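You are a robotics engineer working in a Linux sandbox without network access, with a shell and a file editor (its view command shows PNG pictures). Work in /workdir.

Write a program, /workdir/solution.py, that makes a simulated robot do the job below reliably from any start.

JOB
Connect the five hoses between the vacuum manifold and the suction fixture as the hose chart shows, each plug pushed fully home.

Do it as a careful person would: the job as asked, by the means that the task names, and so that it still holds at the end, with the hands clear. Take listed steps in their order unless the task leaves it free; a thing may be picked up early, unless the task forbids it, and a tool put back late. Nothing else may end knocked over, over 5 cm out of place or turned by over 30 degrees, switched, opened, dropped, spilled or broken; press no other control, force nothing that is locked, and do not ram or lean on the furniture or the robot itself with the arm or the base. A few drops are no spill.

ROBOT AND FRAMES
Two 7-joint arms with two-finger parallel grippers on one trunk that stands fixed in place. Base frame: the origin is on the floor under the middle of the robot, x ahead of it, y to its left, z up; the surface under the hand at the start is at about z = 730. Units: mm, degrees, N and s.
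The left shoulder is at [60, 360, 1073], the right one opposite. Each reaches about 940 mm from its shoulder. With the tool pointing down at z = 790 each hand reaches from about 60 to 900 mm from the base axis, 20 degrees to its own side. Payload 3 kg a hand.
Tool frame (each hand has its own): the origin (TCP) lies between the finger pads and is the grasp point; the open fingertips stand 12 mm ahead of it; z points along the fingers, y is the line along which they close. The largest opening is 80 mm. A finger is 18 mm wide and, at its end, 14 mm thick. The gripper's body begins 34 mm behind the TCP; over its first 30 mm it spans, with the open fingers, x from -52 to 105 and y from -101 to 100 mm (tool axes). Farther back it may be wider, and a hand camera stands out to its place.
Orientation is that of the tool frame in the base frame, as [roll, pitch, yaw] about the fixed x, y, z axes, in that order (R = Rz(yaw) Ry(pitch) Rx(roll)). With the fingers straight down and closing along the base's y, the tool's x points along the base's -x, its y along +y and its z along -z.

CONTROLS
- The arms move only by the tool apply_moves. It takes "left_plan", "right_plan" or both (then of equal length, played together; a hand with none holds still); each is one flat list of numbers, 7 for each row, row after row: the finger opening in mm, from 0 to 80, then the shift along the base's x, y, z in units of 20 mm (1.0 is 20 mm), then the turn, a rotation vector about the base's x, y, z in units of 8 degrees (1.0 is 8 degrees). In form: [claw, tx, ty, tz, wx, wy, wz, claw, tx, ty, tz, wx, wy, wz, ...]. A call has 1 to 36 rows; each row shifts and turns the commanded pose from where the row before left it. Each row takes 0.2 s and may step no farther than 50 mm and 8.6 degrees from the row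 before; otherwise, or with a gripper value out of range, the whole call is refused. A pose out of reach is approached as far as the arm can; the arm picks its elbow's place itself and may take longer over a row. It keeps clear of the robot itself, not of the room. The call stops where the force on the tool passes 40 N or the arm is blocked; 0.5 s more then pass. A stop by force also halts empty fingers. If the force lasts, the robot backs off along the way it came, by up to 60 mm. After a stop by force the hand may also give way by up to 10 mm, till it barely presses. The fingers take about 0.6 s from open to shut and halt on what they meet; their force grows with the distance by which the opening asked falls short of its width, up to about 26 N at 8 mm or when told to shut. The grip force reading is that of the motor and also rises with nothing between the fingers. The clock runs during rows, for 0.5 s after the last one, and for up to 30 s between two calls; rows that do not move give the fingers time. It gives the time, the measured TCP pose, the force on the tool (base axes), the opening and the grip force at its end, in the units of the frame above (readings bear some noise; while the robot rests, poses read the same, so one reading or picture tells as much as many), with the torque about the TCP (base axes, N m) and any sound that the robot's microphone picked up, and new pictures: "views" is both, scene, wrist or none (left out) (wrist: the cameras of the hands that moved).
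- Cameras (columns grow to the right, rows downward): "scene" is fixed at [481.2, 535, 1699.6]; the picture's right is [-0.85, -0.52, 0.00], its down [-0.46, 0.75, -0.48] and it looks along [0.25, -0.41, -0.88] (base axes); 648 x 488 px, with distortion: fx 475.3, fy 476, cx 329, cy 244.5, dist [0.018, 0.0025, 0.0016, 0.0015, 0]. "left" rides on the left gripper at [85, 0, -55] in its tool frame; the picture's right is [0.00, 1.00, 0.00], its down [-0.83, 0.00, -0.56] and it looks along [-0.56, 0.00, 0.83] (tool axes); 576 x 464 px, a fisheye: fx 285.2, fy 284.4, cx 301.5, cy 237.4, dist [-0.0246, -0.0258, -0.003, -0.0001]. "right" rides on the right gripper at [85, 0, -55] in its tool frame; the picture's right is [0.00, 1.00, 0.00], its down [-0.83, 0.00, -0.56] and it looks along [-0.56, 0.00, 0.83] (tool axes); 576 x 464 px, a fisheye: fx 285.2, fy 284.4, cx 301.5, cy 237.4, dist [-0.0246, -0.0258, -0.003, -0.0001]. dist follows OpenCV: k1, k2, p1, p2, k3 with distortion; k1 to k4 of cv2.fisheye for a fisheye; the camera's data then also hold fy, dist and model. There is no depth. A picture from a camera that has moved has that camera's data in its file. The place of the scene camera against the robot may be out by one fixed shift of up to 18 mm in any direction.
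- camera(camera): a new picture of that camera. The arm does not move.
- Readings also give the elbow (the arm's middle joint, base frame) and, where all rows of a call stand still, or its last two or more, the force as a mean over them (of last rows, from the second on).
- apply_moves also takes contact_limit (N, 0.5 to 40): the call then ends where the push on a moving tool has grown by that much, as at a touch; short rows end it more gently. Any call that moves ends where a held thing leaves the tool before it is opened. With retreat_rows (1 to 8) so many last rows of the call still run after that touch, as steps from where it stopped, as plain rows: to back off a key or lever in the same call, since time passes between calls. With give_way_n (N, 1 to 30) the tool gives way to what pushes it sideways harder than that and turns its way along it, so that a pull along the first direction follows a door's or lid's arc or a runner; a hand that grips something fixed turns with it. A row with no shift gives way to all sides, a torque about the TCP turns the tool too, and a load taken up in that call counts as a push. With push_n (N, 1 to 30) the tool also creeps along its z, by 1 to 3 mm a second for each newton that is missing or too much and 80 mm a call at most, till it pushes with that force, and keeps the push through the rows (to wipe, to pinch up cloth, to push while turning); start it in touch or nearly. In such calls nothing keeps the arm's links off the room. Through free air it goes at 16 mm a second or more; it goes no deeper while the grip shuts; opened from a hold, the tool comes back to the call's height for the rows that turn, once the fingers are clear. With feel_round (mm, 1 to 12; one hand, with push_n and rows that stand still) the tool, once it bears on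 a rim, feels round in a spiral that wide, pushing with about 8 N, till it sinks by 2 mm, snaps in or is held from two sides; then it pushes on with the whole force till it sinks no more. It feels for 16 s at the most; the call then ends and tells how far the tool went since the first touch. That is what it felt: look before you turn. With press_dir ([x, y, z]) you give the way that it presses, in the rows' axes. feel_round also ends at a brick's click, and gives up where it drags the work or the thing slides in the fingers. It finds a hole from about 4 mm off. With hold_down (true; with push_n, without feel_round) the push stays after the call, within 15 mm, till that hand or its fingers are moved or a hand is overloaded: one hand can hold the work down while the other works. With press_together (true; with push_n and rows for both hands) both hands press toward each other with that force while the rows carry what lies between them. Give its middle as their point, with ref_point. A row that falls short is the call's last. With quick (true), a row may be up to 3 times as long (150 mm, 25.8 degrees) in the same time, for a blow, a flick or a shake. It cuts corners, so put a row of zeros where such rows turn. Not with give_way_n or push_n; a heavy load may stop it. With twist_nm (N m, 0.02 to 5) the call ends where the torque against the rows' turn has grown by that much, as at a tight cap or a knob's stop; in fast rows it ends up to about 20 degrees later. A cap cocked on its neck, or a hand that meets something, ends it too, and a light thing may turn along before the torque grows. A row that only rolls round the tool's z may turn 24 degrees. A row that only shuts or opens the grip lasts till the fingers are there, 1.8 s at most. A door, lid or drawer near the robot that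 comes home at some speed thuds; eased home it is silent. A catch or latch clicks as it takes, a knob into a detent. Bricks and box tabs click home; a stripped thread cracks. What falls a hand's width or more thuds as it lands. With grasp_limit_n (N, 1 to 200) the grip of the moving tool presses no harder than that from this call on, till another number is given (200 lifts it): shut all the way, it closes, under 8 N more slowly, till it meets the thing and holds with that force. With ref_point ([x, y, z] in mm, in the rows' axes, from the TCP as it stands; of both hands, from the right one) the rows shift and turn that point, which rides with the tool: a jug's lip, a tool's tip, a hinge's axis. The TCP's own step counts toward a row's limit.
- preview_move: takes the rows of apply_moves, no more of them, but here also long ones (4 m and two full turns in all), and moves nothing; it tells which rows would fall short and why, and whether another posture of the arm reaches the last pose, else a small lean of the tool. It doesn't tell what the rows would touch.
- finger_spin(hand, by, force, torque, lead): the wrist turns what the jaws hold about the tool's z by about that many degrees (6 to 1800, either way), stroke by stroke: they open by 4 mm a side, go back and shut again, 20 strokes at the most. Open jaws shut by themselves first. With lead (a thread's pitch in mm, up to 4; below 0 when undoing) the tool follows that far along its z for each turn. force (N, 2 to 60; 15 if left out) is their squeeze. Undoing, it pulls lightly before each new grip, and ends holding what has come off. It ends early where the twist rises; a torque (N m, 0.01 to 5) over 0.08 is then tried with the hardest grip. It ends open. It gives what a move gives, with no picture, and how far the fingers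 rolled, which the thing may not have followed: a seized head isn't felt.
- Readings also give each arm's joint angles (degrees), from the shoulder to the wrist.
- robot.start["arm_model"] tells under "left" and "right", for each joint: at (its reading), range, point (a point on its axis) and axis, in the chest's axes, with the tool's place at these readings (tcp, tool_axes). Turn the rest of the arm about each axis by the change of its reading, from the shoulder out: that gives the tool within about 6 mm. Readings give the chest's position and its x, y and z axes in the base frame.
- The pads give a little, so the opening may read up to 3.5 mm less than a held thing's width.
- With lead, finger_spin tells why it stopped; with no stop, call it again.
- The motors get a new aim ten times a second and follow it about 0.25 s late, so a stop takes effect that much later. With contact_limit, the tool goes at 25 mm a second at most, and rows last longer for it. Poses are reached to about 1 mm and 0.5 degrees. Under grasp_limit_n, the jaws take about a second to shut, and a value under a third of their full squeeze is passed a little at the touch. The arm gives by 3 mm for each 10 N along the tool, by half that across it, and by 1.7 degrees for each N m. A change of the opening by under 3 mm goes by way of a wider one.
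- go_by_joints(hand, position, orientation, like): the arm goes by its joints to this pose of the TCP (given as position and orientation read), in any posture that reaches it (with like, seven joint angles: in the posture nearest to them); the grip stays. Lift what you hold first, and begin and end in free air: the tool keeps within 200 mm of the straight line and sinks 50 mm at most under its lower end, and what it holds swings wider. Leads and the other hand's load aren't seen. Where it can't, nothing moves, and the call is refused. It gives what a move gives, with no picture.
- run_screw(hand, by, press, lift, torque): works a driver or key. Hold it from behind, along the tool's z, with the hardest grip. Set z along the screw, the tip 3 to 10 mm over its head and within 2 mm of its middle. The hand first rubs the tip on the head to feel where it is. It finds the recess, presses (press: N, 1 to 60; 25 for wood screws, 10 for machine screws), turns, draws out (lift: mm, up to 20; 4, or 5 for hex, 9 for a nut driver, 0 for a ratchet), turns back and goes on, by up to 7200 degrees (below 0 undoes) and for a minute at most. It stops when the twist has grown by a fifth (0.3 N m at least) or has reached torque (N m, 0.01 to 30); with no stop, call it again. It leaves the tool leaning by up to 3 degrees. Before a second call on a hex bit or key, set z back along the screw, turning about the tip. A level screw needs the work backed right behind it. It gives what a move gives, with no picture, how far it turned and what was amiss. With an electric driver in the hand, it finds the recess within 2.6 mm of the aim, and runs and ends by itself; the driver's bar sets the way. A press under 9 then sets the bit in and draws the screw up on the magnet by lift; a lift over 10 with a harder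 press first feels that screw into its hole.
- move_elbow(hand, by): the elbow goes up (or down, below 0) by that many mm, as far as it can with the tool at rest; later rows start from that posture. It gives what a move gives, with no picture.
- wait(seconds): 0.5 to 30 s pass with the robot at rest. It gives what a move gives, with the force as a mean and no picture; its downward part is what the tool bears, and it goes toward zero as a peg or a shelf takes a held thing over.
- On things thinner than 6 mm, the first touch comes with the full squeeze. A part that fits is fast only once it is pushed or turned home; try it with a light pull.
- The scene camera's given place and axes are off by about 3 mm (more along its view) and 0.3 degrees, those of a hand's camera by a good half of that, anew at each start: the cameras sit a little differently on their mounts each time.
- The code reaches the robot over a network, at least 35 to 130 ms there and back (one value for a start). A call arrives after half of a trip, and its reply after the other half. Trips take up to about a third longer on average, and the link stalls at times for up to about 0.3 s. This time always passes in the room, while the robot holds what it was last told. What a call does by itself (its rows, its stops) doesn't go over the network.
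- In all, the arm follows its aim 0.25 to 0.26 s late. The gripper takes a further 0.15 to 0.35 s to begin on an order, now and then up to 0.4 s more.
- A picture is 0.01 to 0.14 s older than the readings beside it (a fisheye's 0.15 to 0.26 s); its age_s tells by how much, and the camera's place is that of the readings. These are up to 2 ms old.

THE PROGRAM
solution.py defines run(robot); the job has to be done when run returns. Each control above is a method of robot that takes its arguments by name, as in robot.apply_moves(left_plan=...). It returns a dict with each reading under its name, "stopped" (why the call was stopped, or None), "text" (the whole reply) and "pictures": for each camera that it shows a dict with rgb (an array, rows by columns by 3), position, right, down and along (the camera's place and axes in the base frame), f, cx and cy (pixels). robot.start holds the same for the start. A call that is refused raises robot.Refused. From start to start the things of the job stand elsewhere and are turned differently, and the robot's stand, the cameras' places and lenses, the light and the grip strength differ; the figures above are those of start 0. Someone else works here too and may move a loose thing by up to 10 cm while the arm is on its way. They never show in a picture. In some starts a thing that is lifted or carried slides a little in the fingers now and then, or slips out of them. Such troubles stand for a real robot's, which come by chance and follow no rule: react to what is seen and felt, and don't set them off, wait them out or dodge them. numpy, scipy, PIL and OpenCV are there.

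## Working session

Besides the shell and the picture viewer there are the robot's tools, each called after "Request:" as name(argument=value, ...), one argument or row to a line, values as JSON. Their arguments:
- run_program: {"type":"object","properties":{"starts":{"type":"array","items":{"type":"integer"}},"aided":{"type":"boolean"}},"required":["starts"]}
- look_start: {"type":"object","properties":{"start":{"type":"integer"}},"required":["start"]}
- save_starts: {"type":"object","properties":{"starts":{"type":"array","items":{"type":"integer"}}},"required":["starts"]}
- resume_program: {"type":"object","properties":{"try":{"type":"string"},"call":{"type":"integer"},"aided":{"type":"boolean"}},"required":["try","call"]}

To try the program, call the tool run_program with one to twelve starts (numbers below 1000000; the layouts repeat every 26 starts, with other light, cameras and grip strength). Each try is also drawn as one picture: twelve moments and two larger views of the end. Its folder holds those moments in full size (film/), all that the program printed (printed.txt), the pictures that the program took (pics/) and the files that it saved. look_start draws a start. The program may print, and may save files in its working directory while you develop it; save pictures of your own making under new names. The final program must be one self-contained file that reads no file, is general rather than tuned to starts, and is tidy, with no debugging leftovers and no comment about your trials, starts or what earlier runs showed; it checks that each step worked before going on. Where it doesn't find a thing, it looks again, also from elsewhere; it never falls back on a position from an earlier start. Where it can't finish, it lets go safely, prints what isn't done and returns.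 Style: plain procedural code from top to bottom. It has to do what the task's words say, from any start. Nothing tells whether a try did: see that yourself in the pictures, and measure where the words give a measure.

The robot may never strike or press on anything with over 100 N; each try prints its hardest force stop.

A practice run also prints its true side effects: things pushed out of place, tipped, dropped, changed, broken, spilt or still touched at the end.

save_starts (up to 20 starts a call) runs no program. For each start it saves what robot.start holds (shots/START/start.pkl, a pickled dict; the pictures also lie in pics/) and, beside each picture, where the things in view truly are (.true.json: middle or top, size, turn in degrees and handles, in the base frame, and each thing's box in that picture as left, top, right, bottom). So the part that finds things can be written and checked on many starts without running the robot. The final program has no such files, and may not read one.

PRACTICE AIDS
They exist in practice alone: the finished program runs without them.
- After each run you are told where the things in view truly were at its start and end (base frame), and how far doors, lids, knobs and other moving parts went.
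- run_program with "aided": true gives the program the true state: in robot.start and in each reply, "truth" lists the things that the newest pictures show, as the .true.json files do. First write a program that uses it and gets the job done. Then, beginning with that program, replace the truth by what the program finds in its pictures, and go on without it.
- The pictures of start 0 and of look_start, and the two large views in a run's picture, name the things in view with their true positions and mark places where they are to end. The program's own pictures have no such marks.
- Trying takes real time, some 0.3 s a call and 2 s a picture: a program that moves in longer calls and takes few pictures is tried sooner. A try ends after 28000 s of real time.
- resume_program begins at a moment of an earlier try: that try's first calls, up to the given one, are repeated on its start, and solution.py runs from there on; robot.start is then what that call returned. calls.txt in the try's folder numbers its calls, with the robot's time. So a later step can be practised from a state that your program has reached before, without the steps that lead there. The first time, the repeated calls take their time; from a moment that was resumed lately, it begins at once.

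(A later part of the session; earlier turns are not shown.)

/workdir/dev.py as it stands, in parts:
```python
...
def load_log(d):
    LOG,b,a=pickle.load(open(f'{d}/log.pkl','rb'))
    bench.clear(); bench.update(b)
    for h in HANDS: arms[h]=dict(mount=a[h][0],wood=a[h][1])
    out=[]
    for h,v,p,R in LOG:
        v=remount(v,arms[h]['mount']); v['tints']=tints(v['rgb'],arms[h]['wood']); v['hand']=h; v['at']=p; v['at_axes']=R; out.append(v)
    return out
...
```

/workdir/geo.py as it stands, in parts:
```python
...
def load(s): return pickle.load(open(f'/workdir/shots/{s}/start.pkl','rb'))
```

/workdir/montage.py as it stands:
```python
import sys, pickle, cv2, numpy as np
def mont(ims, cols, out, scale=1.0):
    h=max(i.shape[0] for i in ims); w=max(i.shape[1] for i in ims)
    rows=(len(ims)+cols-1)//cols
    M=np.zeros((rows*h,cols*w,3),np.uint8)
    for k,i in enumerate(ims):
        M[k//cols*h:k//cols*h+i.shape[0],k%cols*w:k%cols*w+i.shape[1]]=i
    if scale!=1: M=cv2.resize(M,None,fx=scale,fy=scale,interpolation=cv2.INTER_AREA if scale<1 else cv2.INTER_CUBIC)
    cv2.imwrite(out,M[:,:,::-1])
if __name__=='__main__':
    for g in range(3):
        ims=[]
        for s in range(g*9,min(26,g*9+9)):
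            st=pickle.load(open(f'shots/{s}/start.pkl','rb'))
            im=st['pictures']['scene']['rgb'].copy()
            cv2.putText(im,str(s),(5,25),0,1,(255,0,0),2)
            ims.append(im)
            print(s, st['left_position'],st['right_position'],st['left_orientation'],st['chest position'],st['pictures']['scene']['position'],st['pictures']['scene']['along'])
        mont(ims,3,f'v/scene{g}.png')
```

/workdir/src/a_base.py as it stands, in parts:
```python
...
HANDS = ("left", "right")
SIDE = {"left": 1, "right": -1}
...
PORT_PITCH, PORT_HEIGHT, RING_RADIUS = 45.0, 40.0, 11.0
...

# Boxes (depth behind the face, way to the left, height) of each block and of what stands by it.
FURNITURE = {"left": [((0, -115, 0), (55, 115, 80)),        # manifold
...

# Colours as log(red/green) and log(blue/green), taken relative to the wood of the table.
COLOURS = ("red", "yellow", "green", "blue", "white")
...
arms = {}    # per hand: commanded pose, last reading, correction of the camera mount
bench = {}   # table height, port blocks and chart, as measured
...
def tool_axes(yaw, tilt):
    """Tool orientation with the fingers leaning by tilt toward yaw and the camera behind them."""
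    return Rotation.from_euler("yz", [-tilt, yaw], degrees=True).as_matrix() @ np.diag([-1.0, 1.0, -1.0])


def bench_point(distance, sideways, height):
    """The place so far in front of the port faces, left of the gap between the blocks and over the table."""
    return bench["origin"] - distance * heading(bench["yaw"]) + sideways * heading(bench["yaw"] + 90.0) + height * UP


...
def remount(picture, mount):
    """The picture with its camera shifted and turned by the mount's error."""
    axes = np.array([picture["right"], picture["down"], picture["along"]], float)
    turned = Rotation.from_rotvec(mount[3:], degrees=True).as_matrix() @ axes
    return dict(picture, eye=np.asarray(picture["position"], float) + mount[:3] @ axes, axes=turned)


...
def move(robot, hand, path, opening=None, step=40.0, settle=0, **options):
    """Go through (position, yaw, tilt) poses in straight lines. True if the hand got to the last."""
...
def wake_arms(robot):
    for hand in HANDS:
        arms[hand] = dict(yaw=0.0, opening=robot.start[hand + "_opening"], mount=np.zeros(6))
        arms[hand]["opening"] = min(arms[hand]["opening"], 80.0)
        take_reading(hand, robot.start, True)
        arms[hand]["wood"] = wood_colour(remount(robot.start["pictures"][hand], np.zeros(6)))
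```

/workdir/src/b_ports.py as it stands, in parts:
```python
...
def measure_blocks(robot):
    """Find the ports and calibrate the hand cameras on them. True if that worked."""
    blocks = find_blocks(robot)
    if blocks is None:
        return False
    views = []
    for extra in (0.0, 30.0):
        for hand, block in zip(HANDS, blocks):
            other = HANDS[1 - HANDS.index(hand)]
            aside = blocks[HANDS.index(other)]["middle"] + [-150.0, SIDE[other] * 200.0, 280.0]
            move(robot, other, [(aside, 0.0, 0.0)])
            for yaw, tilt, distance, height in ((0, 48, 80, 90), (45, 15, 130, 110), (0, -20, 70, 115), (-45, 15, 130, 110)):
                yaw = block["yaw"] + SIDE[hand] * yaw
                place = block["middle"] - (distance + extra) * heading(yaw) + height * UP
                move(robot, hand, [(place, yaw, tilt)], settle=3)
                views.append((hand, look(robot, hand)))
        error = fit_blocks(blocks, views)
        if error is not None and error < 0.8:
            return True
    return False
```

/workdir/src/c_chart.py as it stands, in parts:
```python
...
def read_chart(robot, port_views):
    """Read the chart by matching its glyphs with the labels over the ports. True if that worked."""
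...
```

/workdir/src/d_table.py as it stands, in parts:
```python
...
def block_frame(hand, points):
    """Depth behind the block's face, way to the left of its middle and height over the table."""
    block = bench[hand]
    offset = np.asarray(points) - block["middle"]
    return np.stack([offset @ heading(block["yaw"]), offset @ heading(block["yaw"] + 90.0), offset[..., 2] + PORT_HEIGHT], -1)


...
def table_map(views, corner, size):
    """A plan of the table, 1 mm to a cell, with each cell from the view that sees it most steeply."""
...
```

```bash
cd /workdir && python3 - <<'E'
s=open('src/a_base.py').read()
a=s.index('# Boxes (depth'); b=s.index('# Colours as log')
s=s[:a]+'''# Boxes (depth behind the face, way to the left, height) that hold each block and what stands behind it.
FURNITURE = {"left": [((0, -115, 0), (300, 115, 80)),       # manifold and supply pipe
                      ((12, -135, 0), (45, 135, 6)),        # its feet
                      ((12, 38, 0), (300, 92, 152))],       # gauge
             "right": [((0, -115, 0), (300, 115, 80)),      # port block of the fixture
                       ((8, -135, 0), (300, 135, 12)),      # base plate
                       ((45, -90, 0), (300, 90, 160)),      # workpiece, its near side
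                       ((75, -125, 0), (300, 125, 160))]}   # workpiece and suction cups

# Boxes of the hand in its tool frame, without the fingers.
HAND = [((-20, -101, -105), (20, 101, -34)),    # body
        ((-53, -30, -82), (-33, 30, -44)),      # connector
        ((20, -28, -85), (95, 28, -49)),        # camera
        ((95, -28, -85), (107, 28, -58)),
        ((-50, -50, -180), (50, 50, -105))]     # wrist

'''+s[b:]
open('src/a_base.py','w').write(s)
s=open('src/b_ports.py').read()
s=s.replace('"""Find the ports and calibrate the hand cameras on them. True if that worked."""','"""Find the ports and calibrate the hand cameras on them. Gives the views of the ports, or None."""')
s=s.replace('''    if blocks is None:
        return False
    views = []''','''    if blocks is None:
        return None
    views = []''')
s=s.replace('''            return True
    return False
''','''            return [remount(view, arms[hand]["mount"]) for hand, view in views]
    return None
''')
open('src/b_ports.py','w').write(s)
E
cat > src/e_hand.py <<'E'

# ---------------------------------------------------------------- room for the hand

def hand_outline(opening):
    """Points on the edges of the hand, in its tool frame."""
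    half = opening / 2
    fingers = [((-9, side * half, z0), (9, side * (half + thick), z1))
               for side in (1, -1) for thick, z0, z1 in ((14, -8, 12), (26, -34, -8))]
    points = []
    for low, high in HAND + fingers:
        steps = [np.linspace(a, b, int(abs(b - a) / 12) + 2) for a, b in zip(low, high)]
        grid = np.stack(np.meshgrid(*steps), -1).reshape(-1, 3)
        points.append(grid[((grid == low) | (grid == high)).sum(1) >= 2])
    return np.vstack(points)


def clearance(place, yaw, tilt, opening, seated=()):
    """Least distance of the hand from the furniture and from the plugs seated at (side, colour)."""
    points = place + hand_outline(opening) @ tool_axes(yaw, tilt).T
    least = np.inf
    for side in HANDS:
        across = [(2 - bench["chart"][side][colour]) * PORT_PITCH for at, colour in seated if at == side]
        boxes = np.array(FURNITURE[side] + [((-55, y - 8, 0), (0, y + 8, PORT_HEIGHT + 8)) for y in across], float)
        local = block_frame(side, points)[:, None]
        least = min(least, np.maximum(boxes[:, 0] - local, local - boxes[:, 1]).max(-1).min())
    return least


def tip_height(tilt):
    """How high the tool's origin is when the fingertips touch the table."""
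    return 12.0 * np.cos(np.radians(tilt)) + 9.0 * abs(np.sin(np.radians(tilt)))


def at_height(place, height):
    return np.array([place[0], place[1], bench["table"] + height])


def survey_pose(hand):
    return bench_point(150.0, SIDE[hand] * 250.0, 330.0), bench["yaw"], -15.0


def travel(robot, hand, place, yaw, tilt, **options):
    """Take the empty hand to a pose, above everything that stands on the table."""
    arm = arms[hand]
    low = bench["table"] + 150.0
    path = [(place, yaw, tilt)]
    if place[2] < low:
        path.insert(0, (at_height(place, 150.0), yaw, tilt))
    if arm["aim"][2] < low:
        path.insert(0, (at_height(arm["aim"], 150.0), arm["yaw"], arm["tilt"]))
    return move(robot, hand, path, **options)


def survey(robot):
    """Look down with both hands and make a plan of the table."""
    for hand in HANDS:
        if np.linalg.norm(arms[hand]["aim"] - survey_pose(hand)[0]) > 1.0:
            travel(robot, hand, *survey_pose(hand), settle=2)
    return table_map([look(robot, hand) for hand in HANDS], bench["origin"][:2] - [520.0, 600.0], (720, 1300))
E
cat > build.py <<'E'
import glob,sys
src='\n'.join(open(f).read() for f in sorted(glob.glob('/workdir/src/[a-y]_*.py')))
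for f in sys.argv[1:]: src+='\n\n'+open(f).read()
open('/workdir/solution.py','w').write(src)
E
cat > e5.py <<'E'
import pickle,time,re
def run(robot):
    wake_arms(robot)
    LOG=[]
    global look
    l0=look
    def look(robot,hand):
        v=l0(robot,hand); LOG.append((hand,{k:x for k,x in v.items() if k!='tints'},arms[hand]['at'],arms[hand]['at_axes'])); return v
    views=measure_blocks(robot)
    print(read_chart(robot,views), bench['origin'].round(1))
    T=survey(robot)
    R={}
    for hand in HANDS:
        other=HANDS[1-HANDS.index(hand)]
        travel(robot,other,bench_point(200,SIDE[other]*480,330),0,0)
        travel(robot,hand,np.array([550,SIDE[hand]*250,880.]),0,0)
        for tilt in (0,18):
          for x in (300,400,500,600,700,780):
            for y in (-200,-50,100,250,400,550):
              for sg in (1,-1):
                p=np.array([x,SIDE[hand]*y,745.])
                t0=Rotation.from_matrix(tool_axes(0,tilt)@arms[hand]['axes'].T).as_rotvec(degrees=True)/8
                plan=[30,*((p-arms[hand]['aim'])/20),*t0]+[30,0,0,0,0,0,sg*10/8]*18
                r=robot.preview_move(**{hand+'_plan':[float(a) for a in plan]})
                R[hand,tilt,x,y,sg]={k:v for k,v in r.items() if k!='pictures'}
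        travel(robot,hand,*survey_pose(hand))
    pickle.dump(R,open('reach.pkl','wb'))
    pickle.dump((LOG,bench,{h:(arms[h]['mount'],arms[h]['wood']) for h in HANDS}),open('log.pkl','wb'))
E
python3 build.py e5.py; python3 - <<'E'
import json,glob,pickle
import numpy as np
for s in range(26):
    tr={}
    for f in glob.glob(f'/workdir/shots/{s}/pics/*.true.json'):
        for t in json.load(open(f))['things']: tr[(t['name'],tuple(t['centre']))]=t
    print(s,end=': '); print(sorted({n for n,c in tr if 'hose' not in n}),end=' ')
    print(' '.join(f"{n[0]}({c[0]:.0f},{c[1]:.0f})" for n,c in sorted(tr) if 'plug' in n))
E
```

```text
0: [] b(737,244) b(755,-294) g(524,-227) g(652,287) r(527,-127) r(542,408) w(634,211) w(731,-317) y(663,-155) y(720,379)
1: [] b(756,200) b(800,-336) g(488,-293) g(556,240) r(572,-129) r(653,402) w(590,365) w(643,-168) y(686,-309) y(708,229)
2: [] b(677,342) b(710,-193) g(545,-210) g(676,287) r(454,412) r(885,145) w(617,-111) w(625,427) y(682,439) y(737,-92)
3: [] b(709,-291) b(722,246) g(517,342) g(609,-184) r(489,-225) r(586,290) w(635,235) w(674,-302) y(638,-176) y(662,358)
4: [] b(708,-269) b(760,266) g(528,274) g(598,-258) r(487,338) r(614,-183) w(492,-169) w(596,345) y(652,415) y(702,-121)
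5: [] b(713,290) b(732,-247) g(468,380) g(498,-157) r(526,363) r(606,-169) w(622,257) w(631,-281) y(620,380) y(683,-154)
6: [] b(741,205) b(791,-328) g(537,234) g(588,-301) r(547,345) r(613,-189) w(636,244) w(751,-282) y(744,-193) y(771,341)
7: [] b(612,-221) b(691,307) g(360,449) g(451,-81) r(500,-110) r(505,428) w(521,355) w(525,-183) y(613,447) y(676,-86)
8: [] b(714,263) b(737,-274) g(413,351) g(510,-178) r(678,458) r(708,-79) w(517,333) w(561,-204) y(555,407) y(632,-126)
9: [] b(721,-201) b(726,337) g(422,375) g(450,-162) r(570,450) r(617,-86) w(537,355) w(590,-180) y(636,364) y(650,-174)
10: [] b(579,-61) b(687,457) g(411,-179) g(482,349) r(427,-74) r(499,454) w(606,324) w(690,-206) y(567,453) y(600,-84)
11: [] b(613,-276) b(647,253) g(409,-282) g(431,256) r(528,-91) r(599,432) w(532,221) w(545,-317) y(654,-170) y(661,368)
12: [] b(682,346) b(771,-184) g(536,155) g(648,-372) r(490,311) r(600,-216) w(705,-278) w(775,255) y(659,-209) y(749,321)
13: [] b(580,412) b(718,-101) g(441,-140) g(448,398) r(419,-2) r(555,518) w(618,-228) w(657,309) y(597,489) y(655,-42)
14: [] b(725,401) b(757,-136) g(544,-180) g(574,357) r(501,421) r(616,-96) w(658,-136) w(682,402) y(587,462) y(688,-64)
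15: [] b(748,-297) b(788,239) g(515,252) g(600,-279) r(655,393) r(714,-142) w(650,302) w(711,-232) y(761,392) y(773,-141)
16: [] b(661,-179) b(749,351) g(513,156) g(673,-356) r(536,339) r(591,-189) w(654,212) w(785,-307) y(683,-169) y(788,350)
17: [] b(595,-173) b(647,362) g(479,253) g(584,-272) r(479,-130) r(582,397) w(653,-199) w(760,328) y(764,-163) y(804,374)
18: [] b(662,-136) b(699,401) g(437,218) g(447,-320) r(495,-230) r(503,308) w(524,205) w(571,-307) y(475,-176) y(631,332)
19: [] b(577,403) b(655,-126) g(512,252) g(562,-283) r(618,-102) r(688,430) w(700,-336) w(723,201) y(603,-81) y(723,444)
20: [] b(641,-242) b(645,296) g(391,390) g(478,-138) r(400,-169) r(488,362) w(413,301) w(558,-213) y(669,-148) y(698,389)
21: [] b(736,-270) b(747,268) g(478,-222) g(489,315) r(606,-247) r(606,291) w(660,-283) w(666,255) y(768,380) y(780,-158)
22: [] b(708,-181) b(733,356) g(490,-293) g(515,245) r(558,342) r(566,-196) w(672,-301) w(695,236) y(618,338) y(639,-199)
23: [] b(644,-280) b(673,257) g(377,-137) g(399,400) r(427,-87) r(479,448) w(523,-213) w(612,293) y(516,403) y(595,-128)
24: [] b(705,374) b(723,-164) g(564,-318) g(634,204) r(477,-142) r(612,375) w(501,332) w(622,-189) y(643,361) y(685,-175)
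25: [] b(695,-198) b(783,330) g(507,421) g(628,-95) r(516,-137) r(611,392) w(634,330) w(774,-187) y(649,-101) y(724,420)
```

Request:
run_program(
  starts=[7],
  aided=true,
)

```text
start 7: the program ran to its end; ended at 77 s after 323 calls; force stops 0; side effects: none; picture: runs/007_start7/film.png
truly, at the start (base frame, mm): red hose middle [503.0, 159.0, 734.0]; red hose plug middle [505.0, 428.0, 738.0], turned 20.0 degrees; red hose plug middle [500.0, -110.0, 738.0], turned 11.0 degrees; yellow hose middle [642.0, 181.0, 734.0]; yellow hose plug middle [613.0, 447.0, 738.0], turned 149.0 degrees; yellow hose plug middle [676.0, -86.0, 738.0], turned 5.0 degrees; green hose middle [406.0, 184.0, 734.0]; green hose plug middle [360.0, 449.0, 738.0], turned 14.0 degrees; green hose plug middle [451.0, -81.0, 738.0], turned 179.0 degrees; blue hose middle [630.0, 47.0, 737.0]; blue hose plug middle [691.0, 307.0, 738.0], turned -23.0 degrees; blue hose plug middle [612.0, -221.0, 738.0], turned -178.0 degrees; white hose middle [523.0, 86.0, 734.0]; white hose plug middle [521.0, 355.0, 738.0], turned 5.0 degrees; white hose plug middle [525.0, -183.0, 738.0], turned 169.0 degrees
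truly, at the end (base frame, mm): red hose middle [503.0, 159.0, 734.0]; red hose plug middle [505.0, 428.0, 738.0], turned 20.0 degrees; red hose plug middle [500.0, -110.0, 738.0], turned 11.0 degrees; yellow hose middle [642.0, 181.0, 734.0]; yellow hose plug middle [613.0, 447.0, 738.0], turned 149.0 degrees; yellow hose plug middle [676.0, -86.0, 738.0], turned 5.0 degrees; green hose middle [406.0, 184.0, 734.0]; green hose plug middle [360.0, 449.0, 738.0], turned 14.0 degrees; green hose plug middle [451.0, -81.0, 738.0], turned 179.0 degrees; blue hose middle [630.0, 47.0, 737.0]; blue hose plug middle [691.0, 307.0, 738.0], turned -23.0 degrees; blue hose plug middle [612.0, -221.0, 738.0], turned -178.0 degrees; white hose middle [523.0, 86.0, 734.0]; white hose plug middle [521.0, 355.0, 738.0], turned 5.0 degrees; white hose plug middle [525.0, -183.0, 738.0], turned 169.0 degrees
True [706.  115.2 730.1]
```

```bash
cd /workdir && python3 - <<'E'
import pickle
R=pickle.load(open('runs/007_start7/reach.pkl','rb'))
for k in [('left',0,500,250,1),('left',18,780,-200,1),('right',18,600,250,-1),('right',18,400,-50,1)]:
    print(k,R[k])
E
```

```text
('left', 0, 500, 250, 1) {'stopped': None, 'text': 'left hand would fall short: row 18, 19 (row 18: joint 7 at its end (1 is at the shoulder); short by 0.0 mm and 12.0 degrees; another posture of the arm reaches the last pose)', 'left hand would fall short': 'row 18, 19 (row 18: joint 7 at its end (1 is at the shoulder); short by 0.0 mm and 12.0 degrees; another posture of the arm reaches the last pose)', 'truth': [{'name': 'red hose', 'centre': [503.0, 159.0, 734.0], 'corners': [[500.0, -86.0, 738.0], [505.0, 404.0, 738.0], [505.0, 404.0, 738.0], [500.0, -86.0, 738.0]], 'top_z': 738.0}, {'name': 'red hose plug',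 'centre': [505.0, 428.0, 738.0], 'size': [16.0, 16.0, 52.0], 'yaw': 20.0, 'tilt': 90, 'foot_top_z': [730.0, 746.0]}, {'name': 'red hose plug', 'centre': [500.0, -110.0, 738.0], 'size': [16.0, 16.0, 52.0], 'yaw': 11.0, 'tilt': 90, 'foot_top_z': [730.0, 746.0]}, {'name': 'yellow hose', 'centre': [642.0, 181.0, 734.0], 'corners': [[675.0, -62.0, 738.0], [614.0, 423.0, 738.0], [614.0, 423.0, 738.0], [675.0, -62.0, 738.0]], 'top_z': 738.0}, {'name': 'yellow hose plug', 'centre': [613.0, 447.0, 738.0], 'size': [16.0, 16.0, 52.0], 'yaw': 149.0, 'tilt': 90, 'foot_top_z': [730.0, 746.0]}, {'name': 'yellow hose plug', 'centre': [676.0, -86.0, 738.0], 'size': [16.0, 16.0, 52.0], 'yaw': 5.0, 'tilt': 90, 'foot_top_z': [730.0, 746.0]}, {'name': 'green hose', 'centre': [406.0, 184.0, 734.0], 'corners': [[447.0, -57.0, 738.0], [364.0, 426.0, 738.0], [364.0, 426.0, 738.0], [447.0, -57.0, 738.0]], 'top_z': 738.0}, {'name': 'green hose plug', 'centre': [360.0, 449.0, 738.0], 'size': [16.0, 16.0, 52.0], 'yaw': 14.0, 'tilt': 90, 'foot_top_z': [730.0, 746.0]}, {'name': 'green hose plug', 'centre': [451.0, -81.0, 738.0], 'size': [16.0, 16.0, 52.0], 'yaw': 179.0, 'tilt': 90, 'foot_top_z': [730.0, 746.0]}, {'name': 'blue hose', 'centre': [630.0, 47.0, 737.0], 'corners': [[682.0, 285.0, 738.0], [682.0, 285.0, 738.0], [612.0, -197.0, 738.0], [612.0, -197.0, 738.0]], 'top_z': 741.0}, {'name': 'blue hose plug', 'centre': [691.0, 307.0, 738.0], 'size': [16.0, 16.0, 52.0], 'yaw': -23.0, 'tilt': 90, 'foot_top_z': [729.0, 747.0]}, {'name': 'blue hose plug', 'centre': [612.0, -221.0, 738.0], 'size': [16.0, 16.0, 52.0], 'yaw': -178.0, 'tilt': 90, 'foot_top_z': [729.0, 747.0]}, {'name': 'white hose', 'centre': [523.0, 86.0, 734.0], 'corners': [[525.0, -159.0, 738.0], [521.0, 331.0, 738.0], [521.0, 331.0,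 738.0], [525.0, -159.0, 738.0]], 'top_z': 738.0}, {'name': 'white hose plug', 'centre': [521.0, 355.0, 738.0], 'size': [16.0, 16.0, 52.0], 'yaw': 5.0, 'tilt': 90, 'foot_top_z': [730.0, 746.0]}, {'name': 'white hose plug', 'centre': [525.0, -183.0, 738.0], 'size': [16.0, 16.0, 52.0], 'yaw': 169.0, 'tilt': 90, 'foot_top_z': [730.0, 746.0]}]}
('left', 18, 780, -200, 1) {'stopped': None, 'text': 'left hand would fall short: row 1, 2, 3, 4, 5, 6, 7, 8, 9, 10, 11, 12, 13, 14, 15, 16, 17, 18, 19 (row 1: the arm is stretched; short by 87.0 mm and 3.0 degrees; no clear posture reaches the last pose from here)', 'left hand would fall short': 'row 1, 2, 3, 4, 5, 6, 7, 8, 9, 10, 11, 12, 13, 14, 15, 16, 17, 18, 19 (row 1: the arm is stretched; short by 87.0 mm and 3.0 degrees; no clear posture reaches the last pose from here)', 'truth': [{'name': 'red hose', 'centre': [503.0, 159.0, 734.0], 'corners': [[500.0, -86.0, 738.0], [505.0, 404.0, 738.0], [505.0, 404.0, 738.0], [500.0, -86.0, 738.0]], 'top_z': 738.0}, {'name': 'red hose plug', 'centre': [505.0, 428.0, 738.0], 'size': [16.0, 16.0, 52.0], 'yaw': 20.0, 'tilt': 90, 'foot_top_z': [730.0, 746.0]}, {'name': 'red hose plug', 'centre': [500.0, -110.0, 738.0], 'size': [16.0, 16.0, 52.0], 'yaw': 11.0, 'tilt': 90, 'foot_top_z': [730.0, 746.0]}, {'name': 'yellow hose', 'centre': [642.0, 181.0, 734.0], 'corners': [[675.0, -62.0, 738.0], [614.0, 423.0, 738.0], [614.0, 423.0, 738.0], [675.0, -62.0, 738.0]], 'top_z': 738.0}, {'name': 'yellow hose plug', 'centre': [613.0, 447.0, 738.0], 'size': [16.0, 16.0, 52.0], 'yaw': 149.0, 'tilt': 90, 'foot_top_z': [730.0, 746.0]}, {'name': 'yellow hose plug', 'centre': [676.0, -86.0, 738.0], 'size': [16.0, 16.0, 52.0], 'yaw': 5.0, 'tilt': 90, 'foot_top_z': [730.0, 746.0]}, {'name': 'green hose', 'centre':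 [406.0, 184.0, 734.0], 'corners': [[447.0, -57.0, 738.0], [364.0, 426.0, 738.0], [364.0, 426.0, 738.0], [447.0, -57.0, 738.0]], 'top_z': 738.0}, {'name': 'green hose plug', 'centre': [360.0, 449.0, 738.0], 'size': [16.0, 16.0, 52.0], 'yaw': 14.0, 'tilt': 90, 'foot_top_z': [730.0, 746.0]}, {'name': 'green hose plug', 'centre': [451.0, -81.0, 738.0], 'size': [16.0, 16.0, 52.0], 'yaw': 179.0, 'tilt': 90, 'foot_top_z': [730.0, 746.0]}, {'name': 'blue hose', 'centre': [630.0, 47.0, 737.0], 'corners': [[682.0, 285.0, 738.0], [682.0, 285.0, 738.0], [612.0, -197.0, 738.0], [612.0, -197.0, 738.0]], 'top_z': 741.0}, {'name': 'blue hose plug', 'centre': [691.0, 307.0, 738.0], 'size': [16.0, 16.0, 52.0], 'yaw': -23.0, 'tilt': 90, 'foot_top_z': [729.0, 747.0]}, {'name': 'blue hose plug', 'centre': [612.0, -221.0, 738.0], 'size': [16.0, 16.0, 52.0], 'yaw': -178.0, 'tilt': 90, 'foot_top_z': [729.0, 747.0]}, {'name': 'white hose', 'centre': [523.0, 86.0, 734.0], 'corners': [[525.0, -159.0, 738.0], [521.0, 331.0, 738.0], [521.0, 331.0, 738.0], [525.0, -159.0, 738.0]], 'top_z': 738.0}, {'name': 'white hose plug', 'centre': [521.0, 355.0, 738.0], 'size': [16.0, 16.0, 52.0], 'yaw': 5.0, 'tilt': 90, 'foot_top_z': [730.0, 746.0]}, {'name': 'white hose plug', 'centre': [525.0, -183.0, 738.0], 'size': [16.0, 16.0, 52.0], 'yaw': 169.0, 'tilt': 90, 'foot_top_z': [730.0, 746.0]}]}
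('right', 18, 600, 250, -1) {'stopped': None, 'text': 'right hand would fall short: row 16, 17, 18, 19 (row 16: joint 2, 7 at its end (1 is at the shoulder); short by 1.0 mm and 4.0 degrees; another posture of the arm reaches the last pose)', 'right hand would fall short': 'row 16, 17, 18, 19 (row 16: joint 2, 7 at its end (1 is at the shoulder); short by 1.0 mm and 4.0 degrees; another posture of the arm reaches the last pose)', 'truth': [{'name': 'red hose', 'centre': [503.0, 159.0, 734.0], 'corners': [[500.0, -86.0, 738.0], [505.0, 404.0, 738.0], [505.0, 404.0, 738.0], [500.0, -86.0, 738.0]], 'top_z': 738.0}, {'name': 'red hose plug', 'centre': [505.0, 428.0, 738.0], 'size': [16.0, 16.0, 52.0], 'yaw': 20.0, 'tilt': 90, 'foot_top_z': [730.0, 746.0]}, {'name': 'red hose plug', 'centre': [500.0, -110.0, 738.0], 'size': [16.0, 16.0, 52.0], 'yaw': 11.0, 'tilt': 90, 'foot_top_z': [730.0, 746.0]}, {'name': 'yellow hose', 'centre': [642.0, 181.0, 734.0], 'corners': [[675.0, -62.0, 738.0], [614.0, 423.0, 738.0], [614.0, 423.0, 738.0], [675.0, -62.0, 738.0]], 'top_z': 738.0}, {'name': 'yellow hose plug', 'centre': [613.0, 447.0, 738.0], 'size': [16.0, 16.0, 52.0], 'yaw': 149.0, 'tilt': 90, 'foot_top_z': [730.0, 746.0]}, {'name': 'yellow hose plug', 'centre': [676.0, -86.0, 738.0], 'size': [16.0, 16.0, 52.0], 'yaw': 5.0, 'tilt': 90, 'foot_top_z': [730.0, 746.0]}, {'name': 'green hose', 'centre': [406.0, 184.0, 734.0], 'corners': [[447.0, -57.0, 738.0], [364.0, 426.0, 738.0], [364.0, 426.0, 738.0], [447.0, -57.0, 738.0]], 'top_z': 738.0}, {'name': 'green hose plug', 'centre': [360.0, 449.0, 738.0], 'size': [16.0, 16.0, 52.0], 'yaw': 14.0, 'tilt': 90, 'foot_top_z': [730.0, 746.0]}, {'name': 'green hose plug', 'centre': [451.0, -81.0, 738.0], 'size': [16.0, 16.0, 52.0], 'yaw': 179.0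, 'tilt': 90, 'foot_top_z': [730.0, 746.0]}, {'name': 'blue hose', 'centre': [630.0, 47.0, 737.0], 'corners': [[682.0, 285.0, 738.0], [682.0, 285.0, 738.0], [612.0, -197.0, 738.0], [612.0, -197.0, 738.0]], 'top_z': 741.0}, {'name': 'blue hose plug', 'centre': [691.0, 307.0, 738.0], 'size': [16.0, 16.0, 52.0], 'yaw': -23.0, 'tilt': 90, 'foot_top_z': [729.0, 747.0]}, {'name': 'blue hose plug', 'centre': [612.0, -221.0, 738.0], 'size': [16.0, 16.0, 52.0], 'yaw': -178.0, 'tilt': 90, 'foot_top_z': [729.0, 747.0]}, {'name': 'white hose', 'centre': [523.0, 86.0, 734.0], 'corners': [[525.0, -159.0, 738.0], [521.0, 331.0, 738.0], [521.0, 331.0, 738.0], [525.0, -159.0, 738.0]], 'top_z': 738.0}, {'name': 'white hose plug', 'centre': [521.0, 355.0, 738.0], 'size': [16.0, 16.0, 52.0], 'yaw': 5.0, 'tilt': 90, 'foot_top_z': [730.0, 746.0]}, {'name': 'white hose plug', 'centre': [525.0, -183.0, 738.0], 'size': [16.0, 16.0, 52.0], 'yaw': 169.0, 'tilt': 90, 'foot_top_z': [730.0, 746.0]}]}
('right', 18, 400, -50, 1) {'stopped': None, 'text': 'every row is in reach', 'every row is in reach': '', 'truth': [{'name': 'red hose', 'centre': [503.0, 159.0, 734.0], 'corners': [[500.0, -86.0, 738.0], [505.0, 404.0, 738.0], [505.0, 404.0, 738.0], [500.0, -86.0, 738.0]], 'top_z': 738.0}, {'name': 'red hose plug', 'centre': [505.0, 428.0, 738.0], 'size': [16.0, 16.0, 52.0], 'yaw': 20.0, 'tilt': 90, 'foot_top_z': [730.0, 746.0]}, {'name': 'red hose plug', 'centre': [500.0, -110.0, 738.0], 'size': [16.0, 16.0, 52.0], 'yaw': 11.0, 'tilt': 90, 'foot_top_z': [730.0, 746.0]}, {'name': 'yellow hose', 'centre': [642.0, 181.0, 734.0], 'corners': [[675.0, -62.0, 738.0], [614.0, 423.0, 738.0], [614.0, 423.0, 738.0], [675.0, -62.0, 738.0]], 'top_z': 738.0}, {'name': 'yellow hose plug', 'centre': [613.0, 447.0, 738.0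], 'size': [16.0, 16.0, 52.0], 'yaw': 149.0, 'tilt': 90, 'foot_top_z': [730.0, 746.0]}, {'name': 'yellow hose plug', 'centre': [676.0, -86.0, 738.0], 'size': [16.0, 16.0, 52.0], 'yaw': 5.0, 'tilt': 90, 'foot_top_z': [730.0, 746.0]}, {'name': 'green hose', 'centre': [406.0, 184.0, 734.0], 'corners': [[447.0, -57.0, 738.0], [364.0, 426.0, 738.0], [364.0, 426.0, 738.0], [447.0, -57.0, 738.0]], 'top_z': 738.0}, {'name': 'green hose plug', 'centre': [360.0, 449.0, 738.0], 'size': [16.0, 16.0, 52.0], 'yaw': 14.0, 'tilt': 90, 'foot_top_z': [730.0, 746.0]}, {'name': 'green hose plug', 'centre': [451.0, -81.0, 738.0], 'size': [16.0, 16.0, 52.0], 'yaw': 179.0, 'tilt': 90, 'foot_top_z': [730.0, 746.0]}, {'name': 'blue hose', 'centre': [630.0, 47.0, 737.0], 'corners': [[682.0, 285.0, 738.0], [682.0, 285.0, 738.0], [612.0, -197.0, 738.0], [612.0, -197.0, 738.0]], 'top_z': 741.0}, {'name': 'blue hose plug', 'centre': [691.0, 307.0, 738.0], 'size': [16.0, 16.0, 52.0], 'yaw': -23.0, 'tilt': 90, 'foot_top_z': [729.0, 747.0]}, {'name': 'blue hose plug', 'centre': [612.0, -221.0, 738.0], 'size': [16.0, 16.0, 52.0], 'yaw': -178.0, 'tilt': 90, 'foot_top_z': [729.0, 747.0]}, {'name': 'white hose', 'centre': [523.0, 86.0, 734.0], 'corners': [[525.0, -159.0, 738.0], [521.0, 331.0, 738.0], [521.0, 331.0, 738.0], [525.0, -159.0, 738.0]], 'top_z': 738.0}, {'name': 'white hose plug', 'centre': [521.0, 355.0, 738.0], 'size': [16.0, 16.0, 52.0], 'yaw': 5.0, 'tilt': 90, 'foot_top_z': [730.0, 746.0]}, {'name': 'white hose plug', 'centre': [525.0, -183.0, 738.0], 'size': [16.0, 16.0, 52.0], 'yaw': 169.0, 'tilt': 90, 'foot_top_z': [730.0, 746.0]}]}
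```

```bash
cd /workdir && python3 - <<'E'
import pickle,re
R=pickle.load(open('runs/007_start7/reach.pkl','rb'))
for hand in ('left','right'):
  for tilt in (0,18):
    print(hand,tilt,'y*side=-200,-50,100,250,400,550')
    for x in (780,700,600,500,400,300):
        o=[]
        for y in (-200,-50,100,250,400,550):
            l=[]
            for sg in (-1,1):
                t=R[hand,tilt,x,y,sg]['text']
                m=re.search(r'short: row (\d+)',t)
                l.append(sg*180 if not m else (None if m[1]=='1' else sg*(int(m[1])-2)*10))
            o.append('    ----    ' if l[0] is None else f'{l[0]:5d}..{l[1]:<5d}')
        print(x,' '.join(o))
E
cat > t1.py <<'E'
exec(open('dev.py').read())
V=load_log('runs/007_start7')
print(bench,[arms[h]['mount'].round(2) for h in HANDS])
mont([v['rgb'] for v in V[2:6]+V[10:11]+V[-1:]],3,'v/a.png',0.7)
E
python3 t1.py
```

```text
left 0 y*side=-200,-50,100,250,400,550
780     ----         ----      -180..120    -180..140    -180..150    -180..160  
700     ----      -180..110    -180..130    -180..150    -180..160    -180..170  
600  -180..90     -180..120    -180..130    -180..150    -180..170    -180..180  
500  -180..100    -180..120    -180..140    -180..160    -180..180    -180..180  
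400  -180..100    -180..110    -180..130    -180..160    -180..180    -180..180  
300  -180..90     -180..110    -180..130    -180..170    -180..180    -180..180  
left 18 y*side=-200,-50,100,250,400,550
780     ----       -80..20     -140..100    -180..120    -180..140    -130..140  
700     ----      -160..90     -180..120    -180..140    -180..150    -180..160  
600  -150..60     -180..100    -180..130    -180..140    -180..160    -180..170  
500  -180..80     -180..110    -180..130    -180..150    -180..170    -180..180  
400  -180..90     -180..110    -180..130    -180..150    -180..60     -180..180  
300  -180..80     -180..100    -180..120    -180..20     -180..40     -180..100  
right 0 y*side=-200,-50,100,250,400,550
780     ----         ----      -120..180    -140..180    -150..180    -160..180  
700     ----      -110..180    -130..180    -150..180    -160..180    -170..180  
600   -90..180    -110..180    -130..180    -150..180    -170..180    -180..180  
500  -100..180    -120..180    -140..180    -160..180    -180..180    -180..180  
400  -100..180    -110..180    -130..180    -160..180    -180..180    -180..180  
300   -90..180    -110..180    -130..180    -180..180    -180..180    -180..180  
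right 18 y*side=-200,-50,100,250,400,550
780     ----       -20..80     -100..140    -120..180    -140..180    -140..130  
700     ----       -90..160    -120..180    -140..180    -150..180    -160..180  
600   -60..150    -100..180    -130..180    -140..180    -160..180    -170..180  
500   -80..180    -110..180    -130..180    -150..180    -170..180    -180..180  
400   -90..180    -110..180    -130..180    -150..180    -170..180    -180..180  
300   -80..180    -100..180    -120..180    -180..180    -180..180    -180..180  
{'left': {'middle': array([706.18752484, 269.92899756, 770.12574349]), 'yaw': np.float64(-0.062287643563229286)}, 'right': {'middle': array([705.86398617, -39.61228696, 770.12574349]), 'yaw': np.float64(-0.01507441136100591)}, 'table': np.float64(730.1257434907482), 'origin': array([706.02575551, 115.1583553 , 730.12574349]), 'yaw': np.float64(-0.0386810274621176), 'chart': {'left': {'red': 0, 'yellow': 1, 'green': 2, 'blue': 3, 'white': 4}, 'right': {'red': 1, 'yellow': 0, 'green': 3, 'blue': 2, 'white': 4}}} [array([ 1.21,  1.34, -0.62,  0.08, -0.12,  0.05]), array([ 1.74,  2.46, -1.04,  0.12, -0.02,  0.16])]
```

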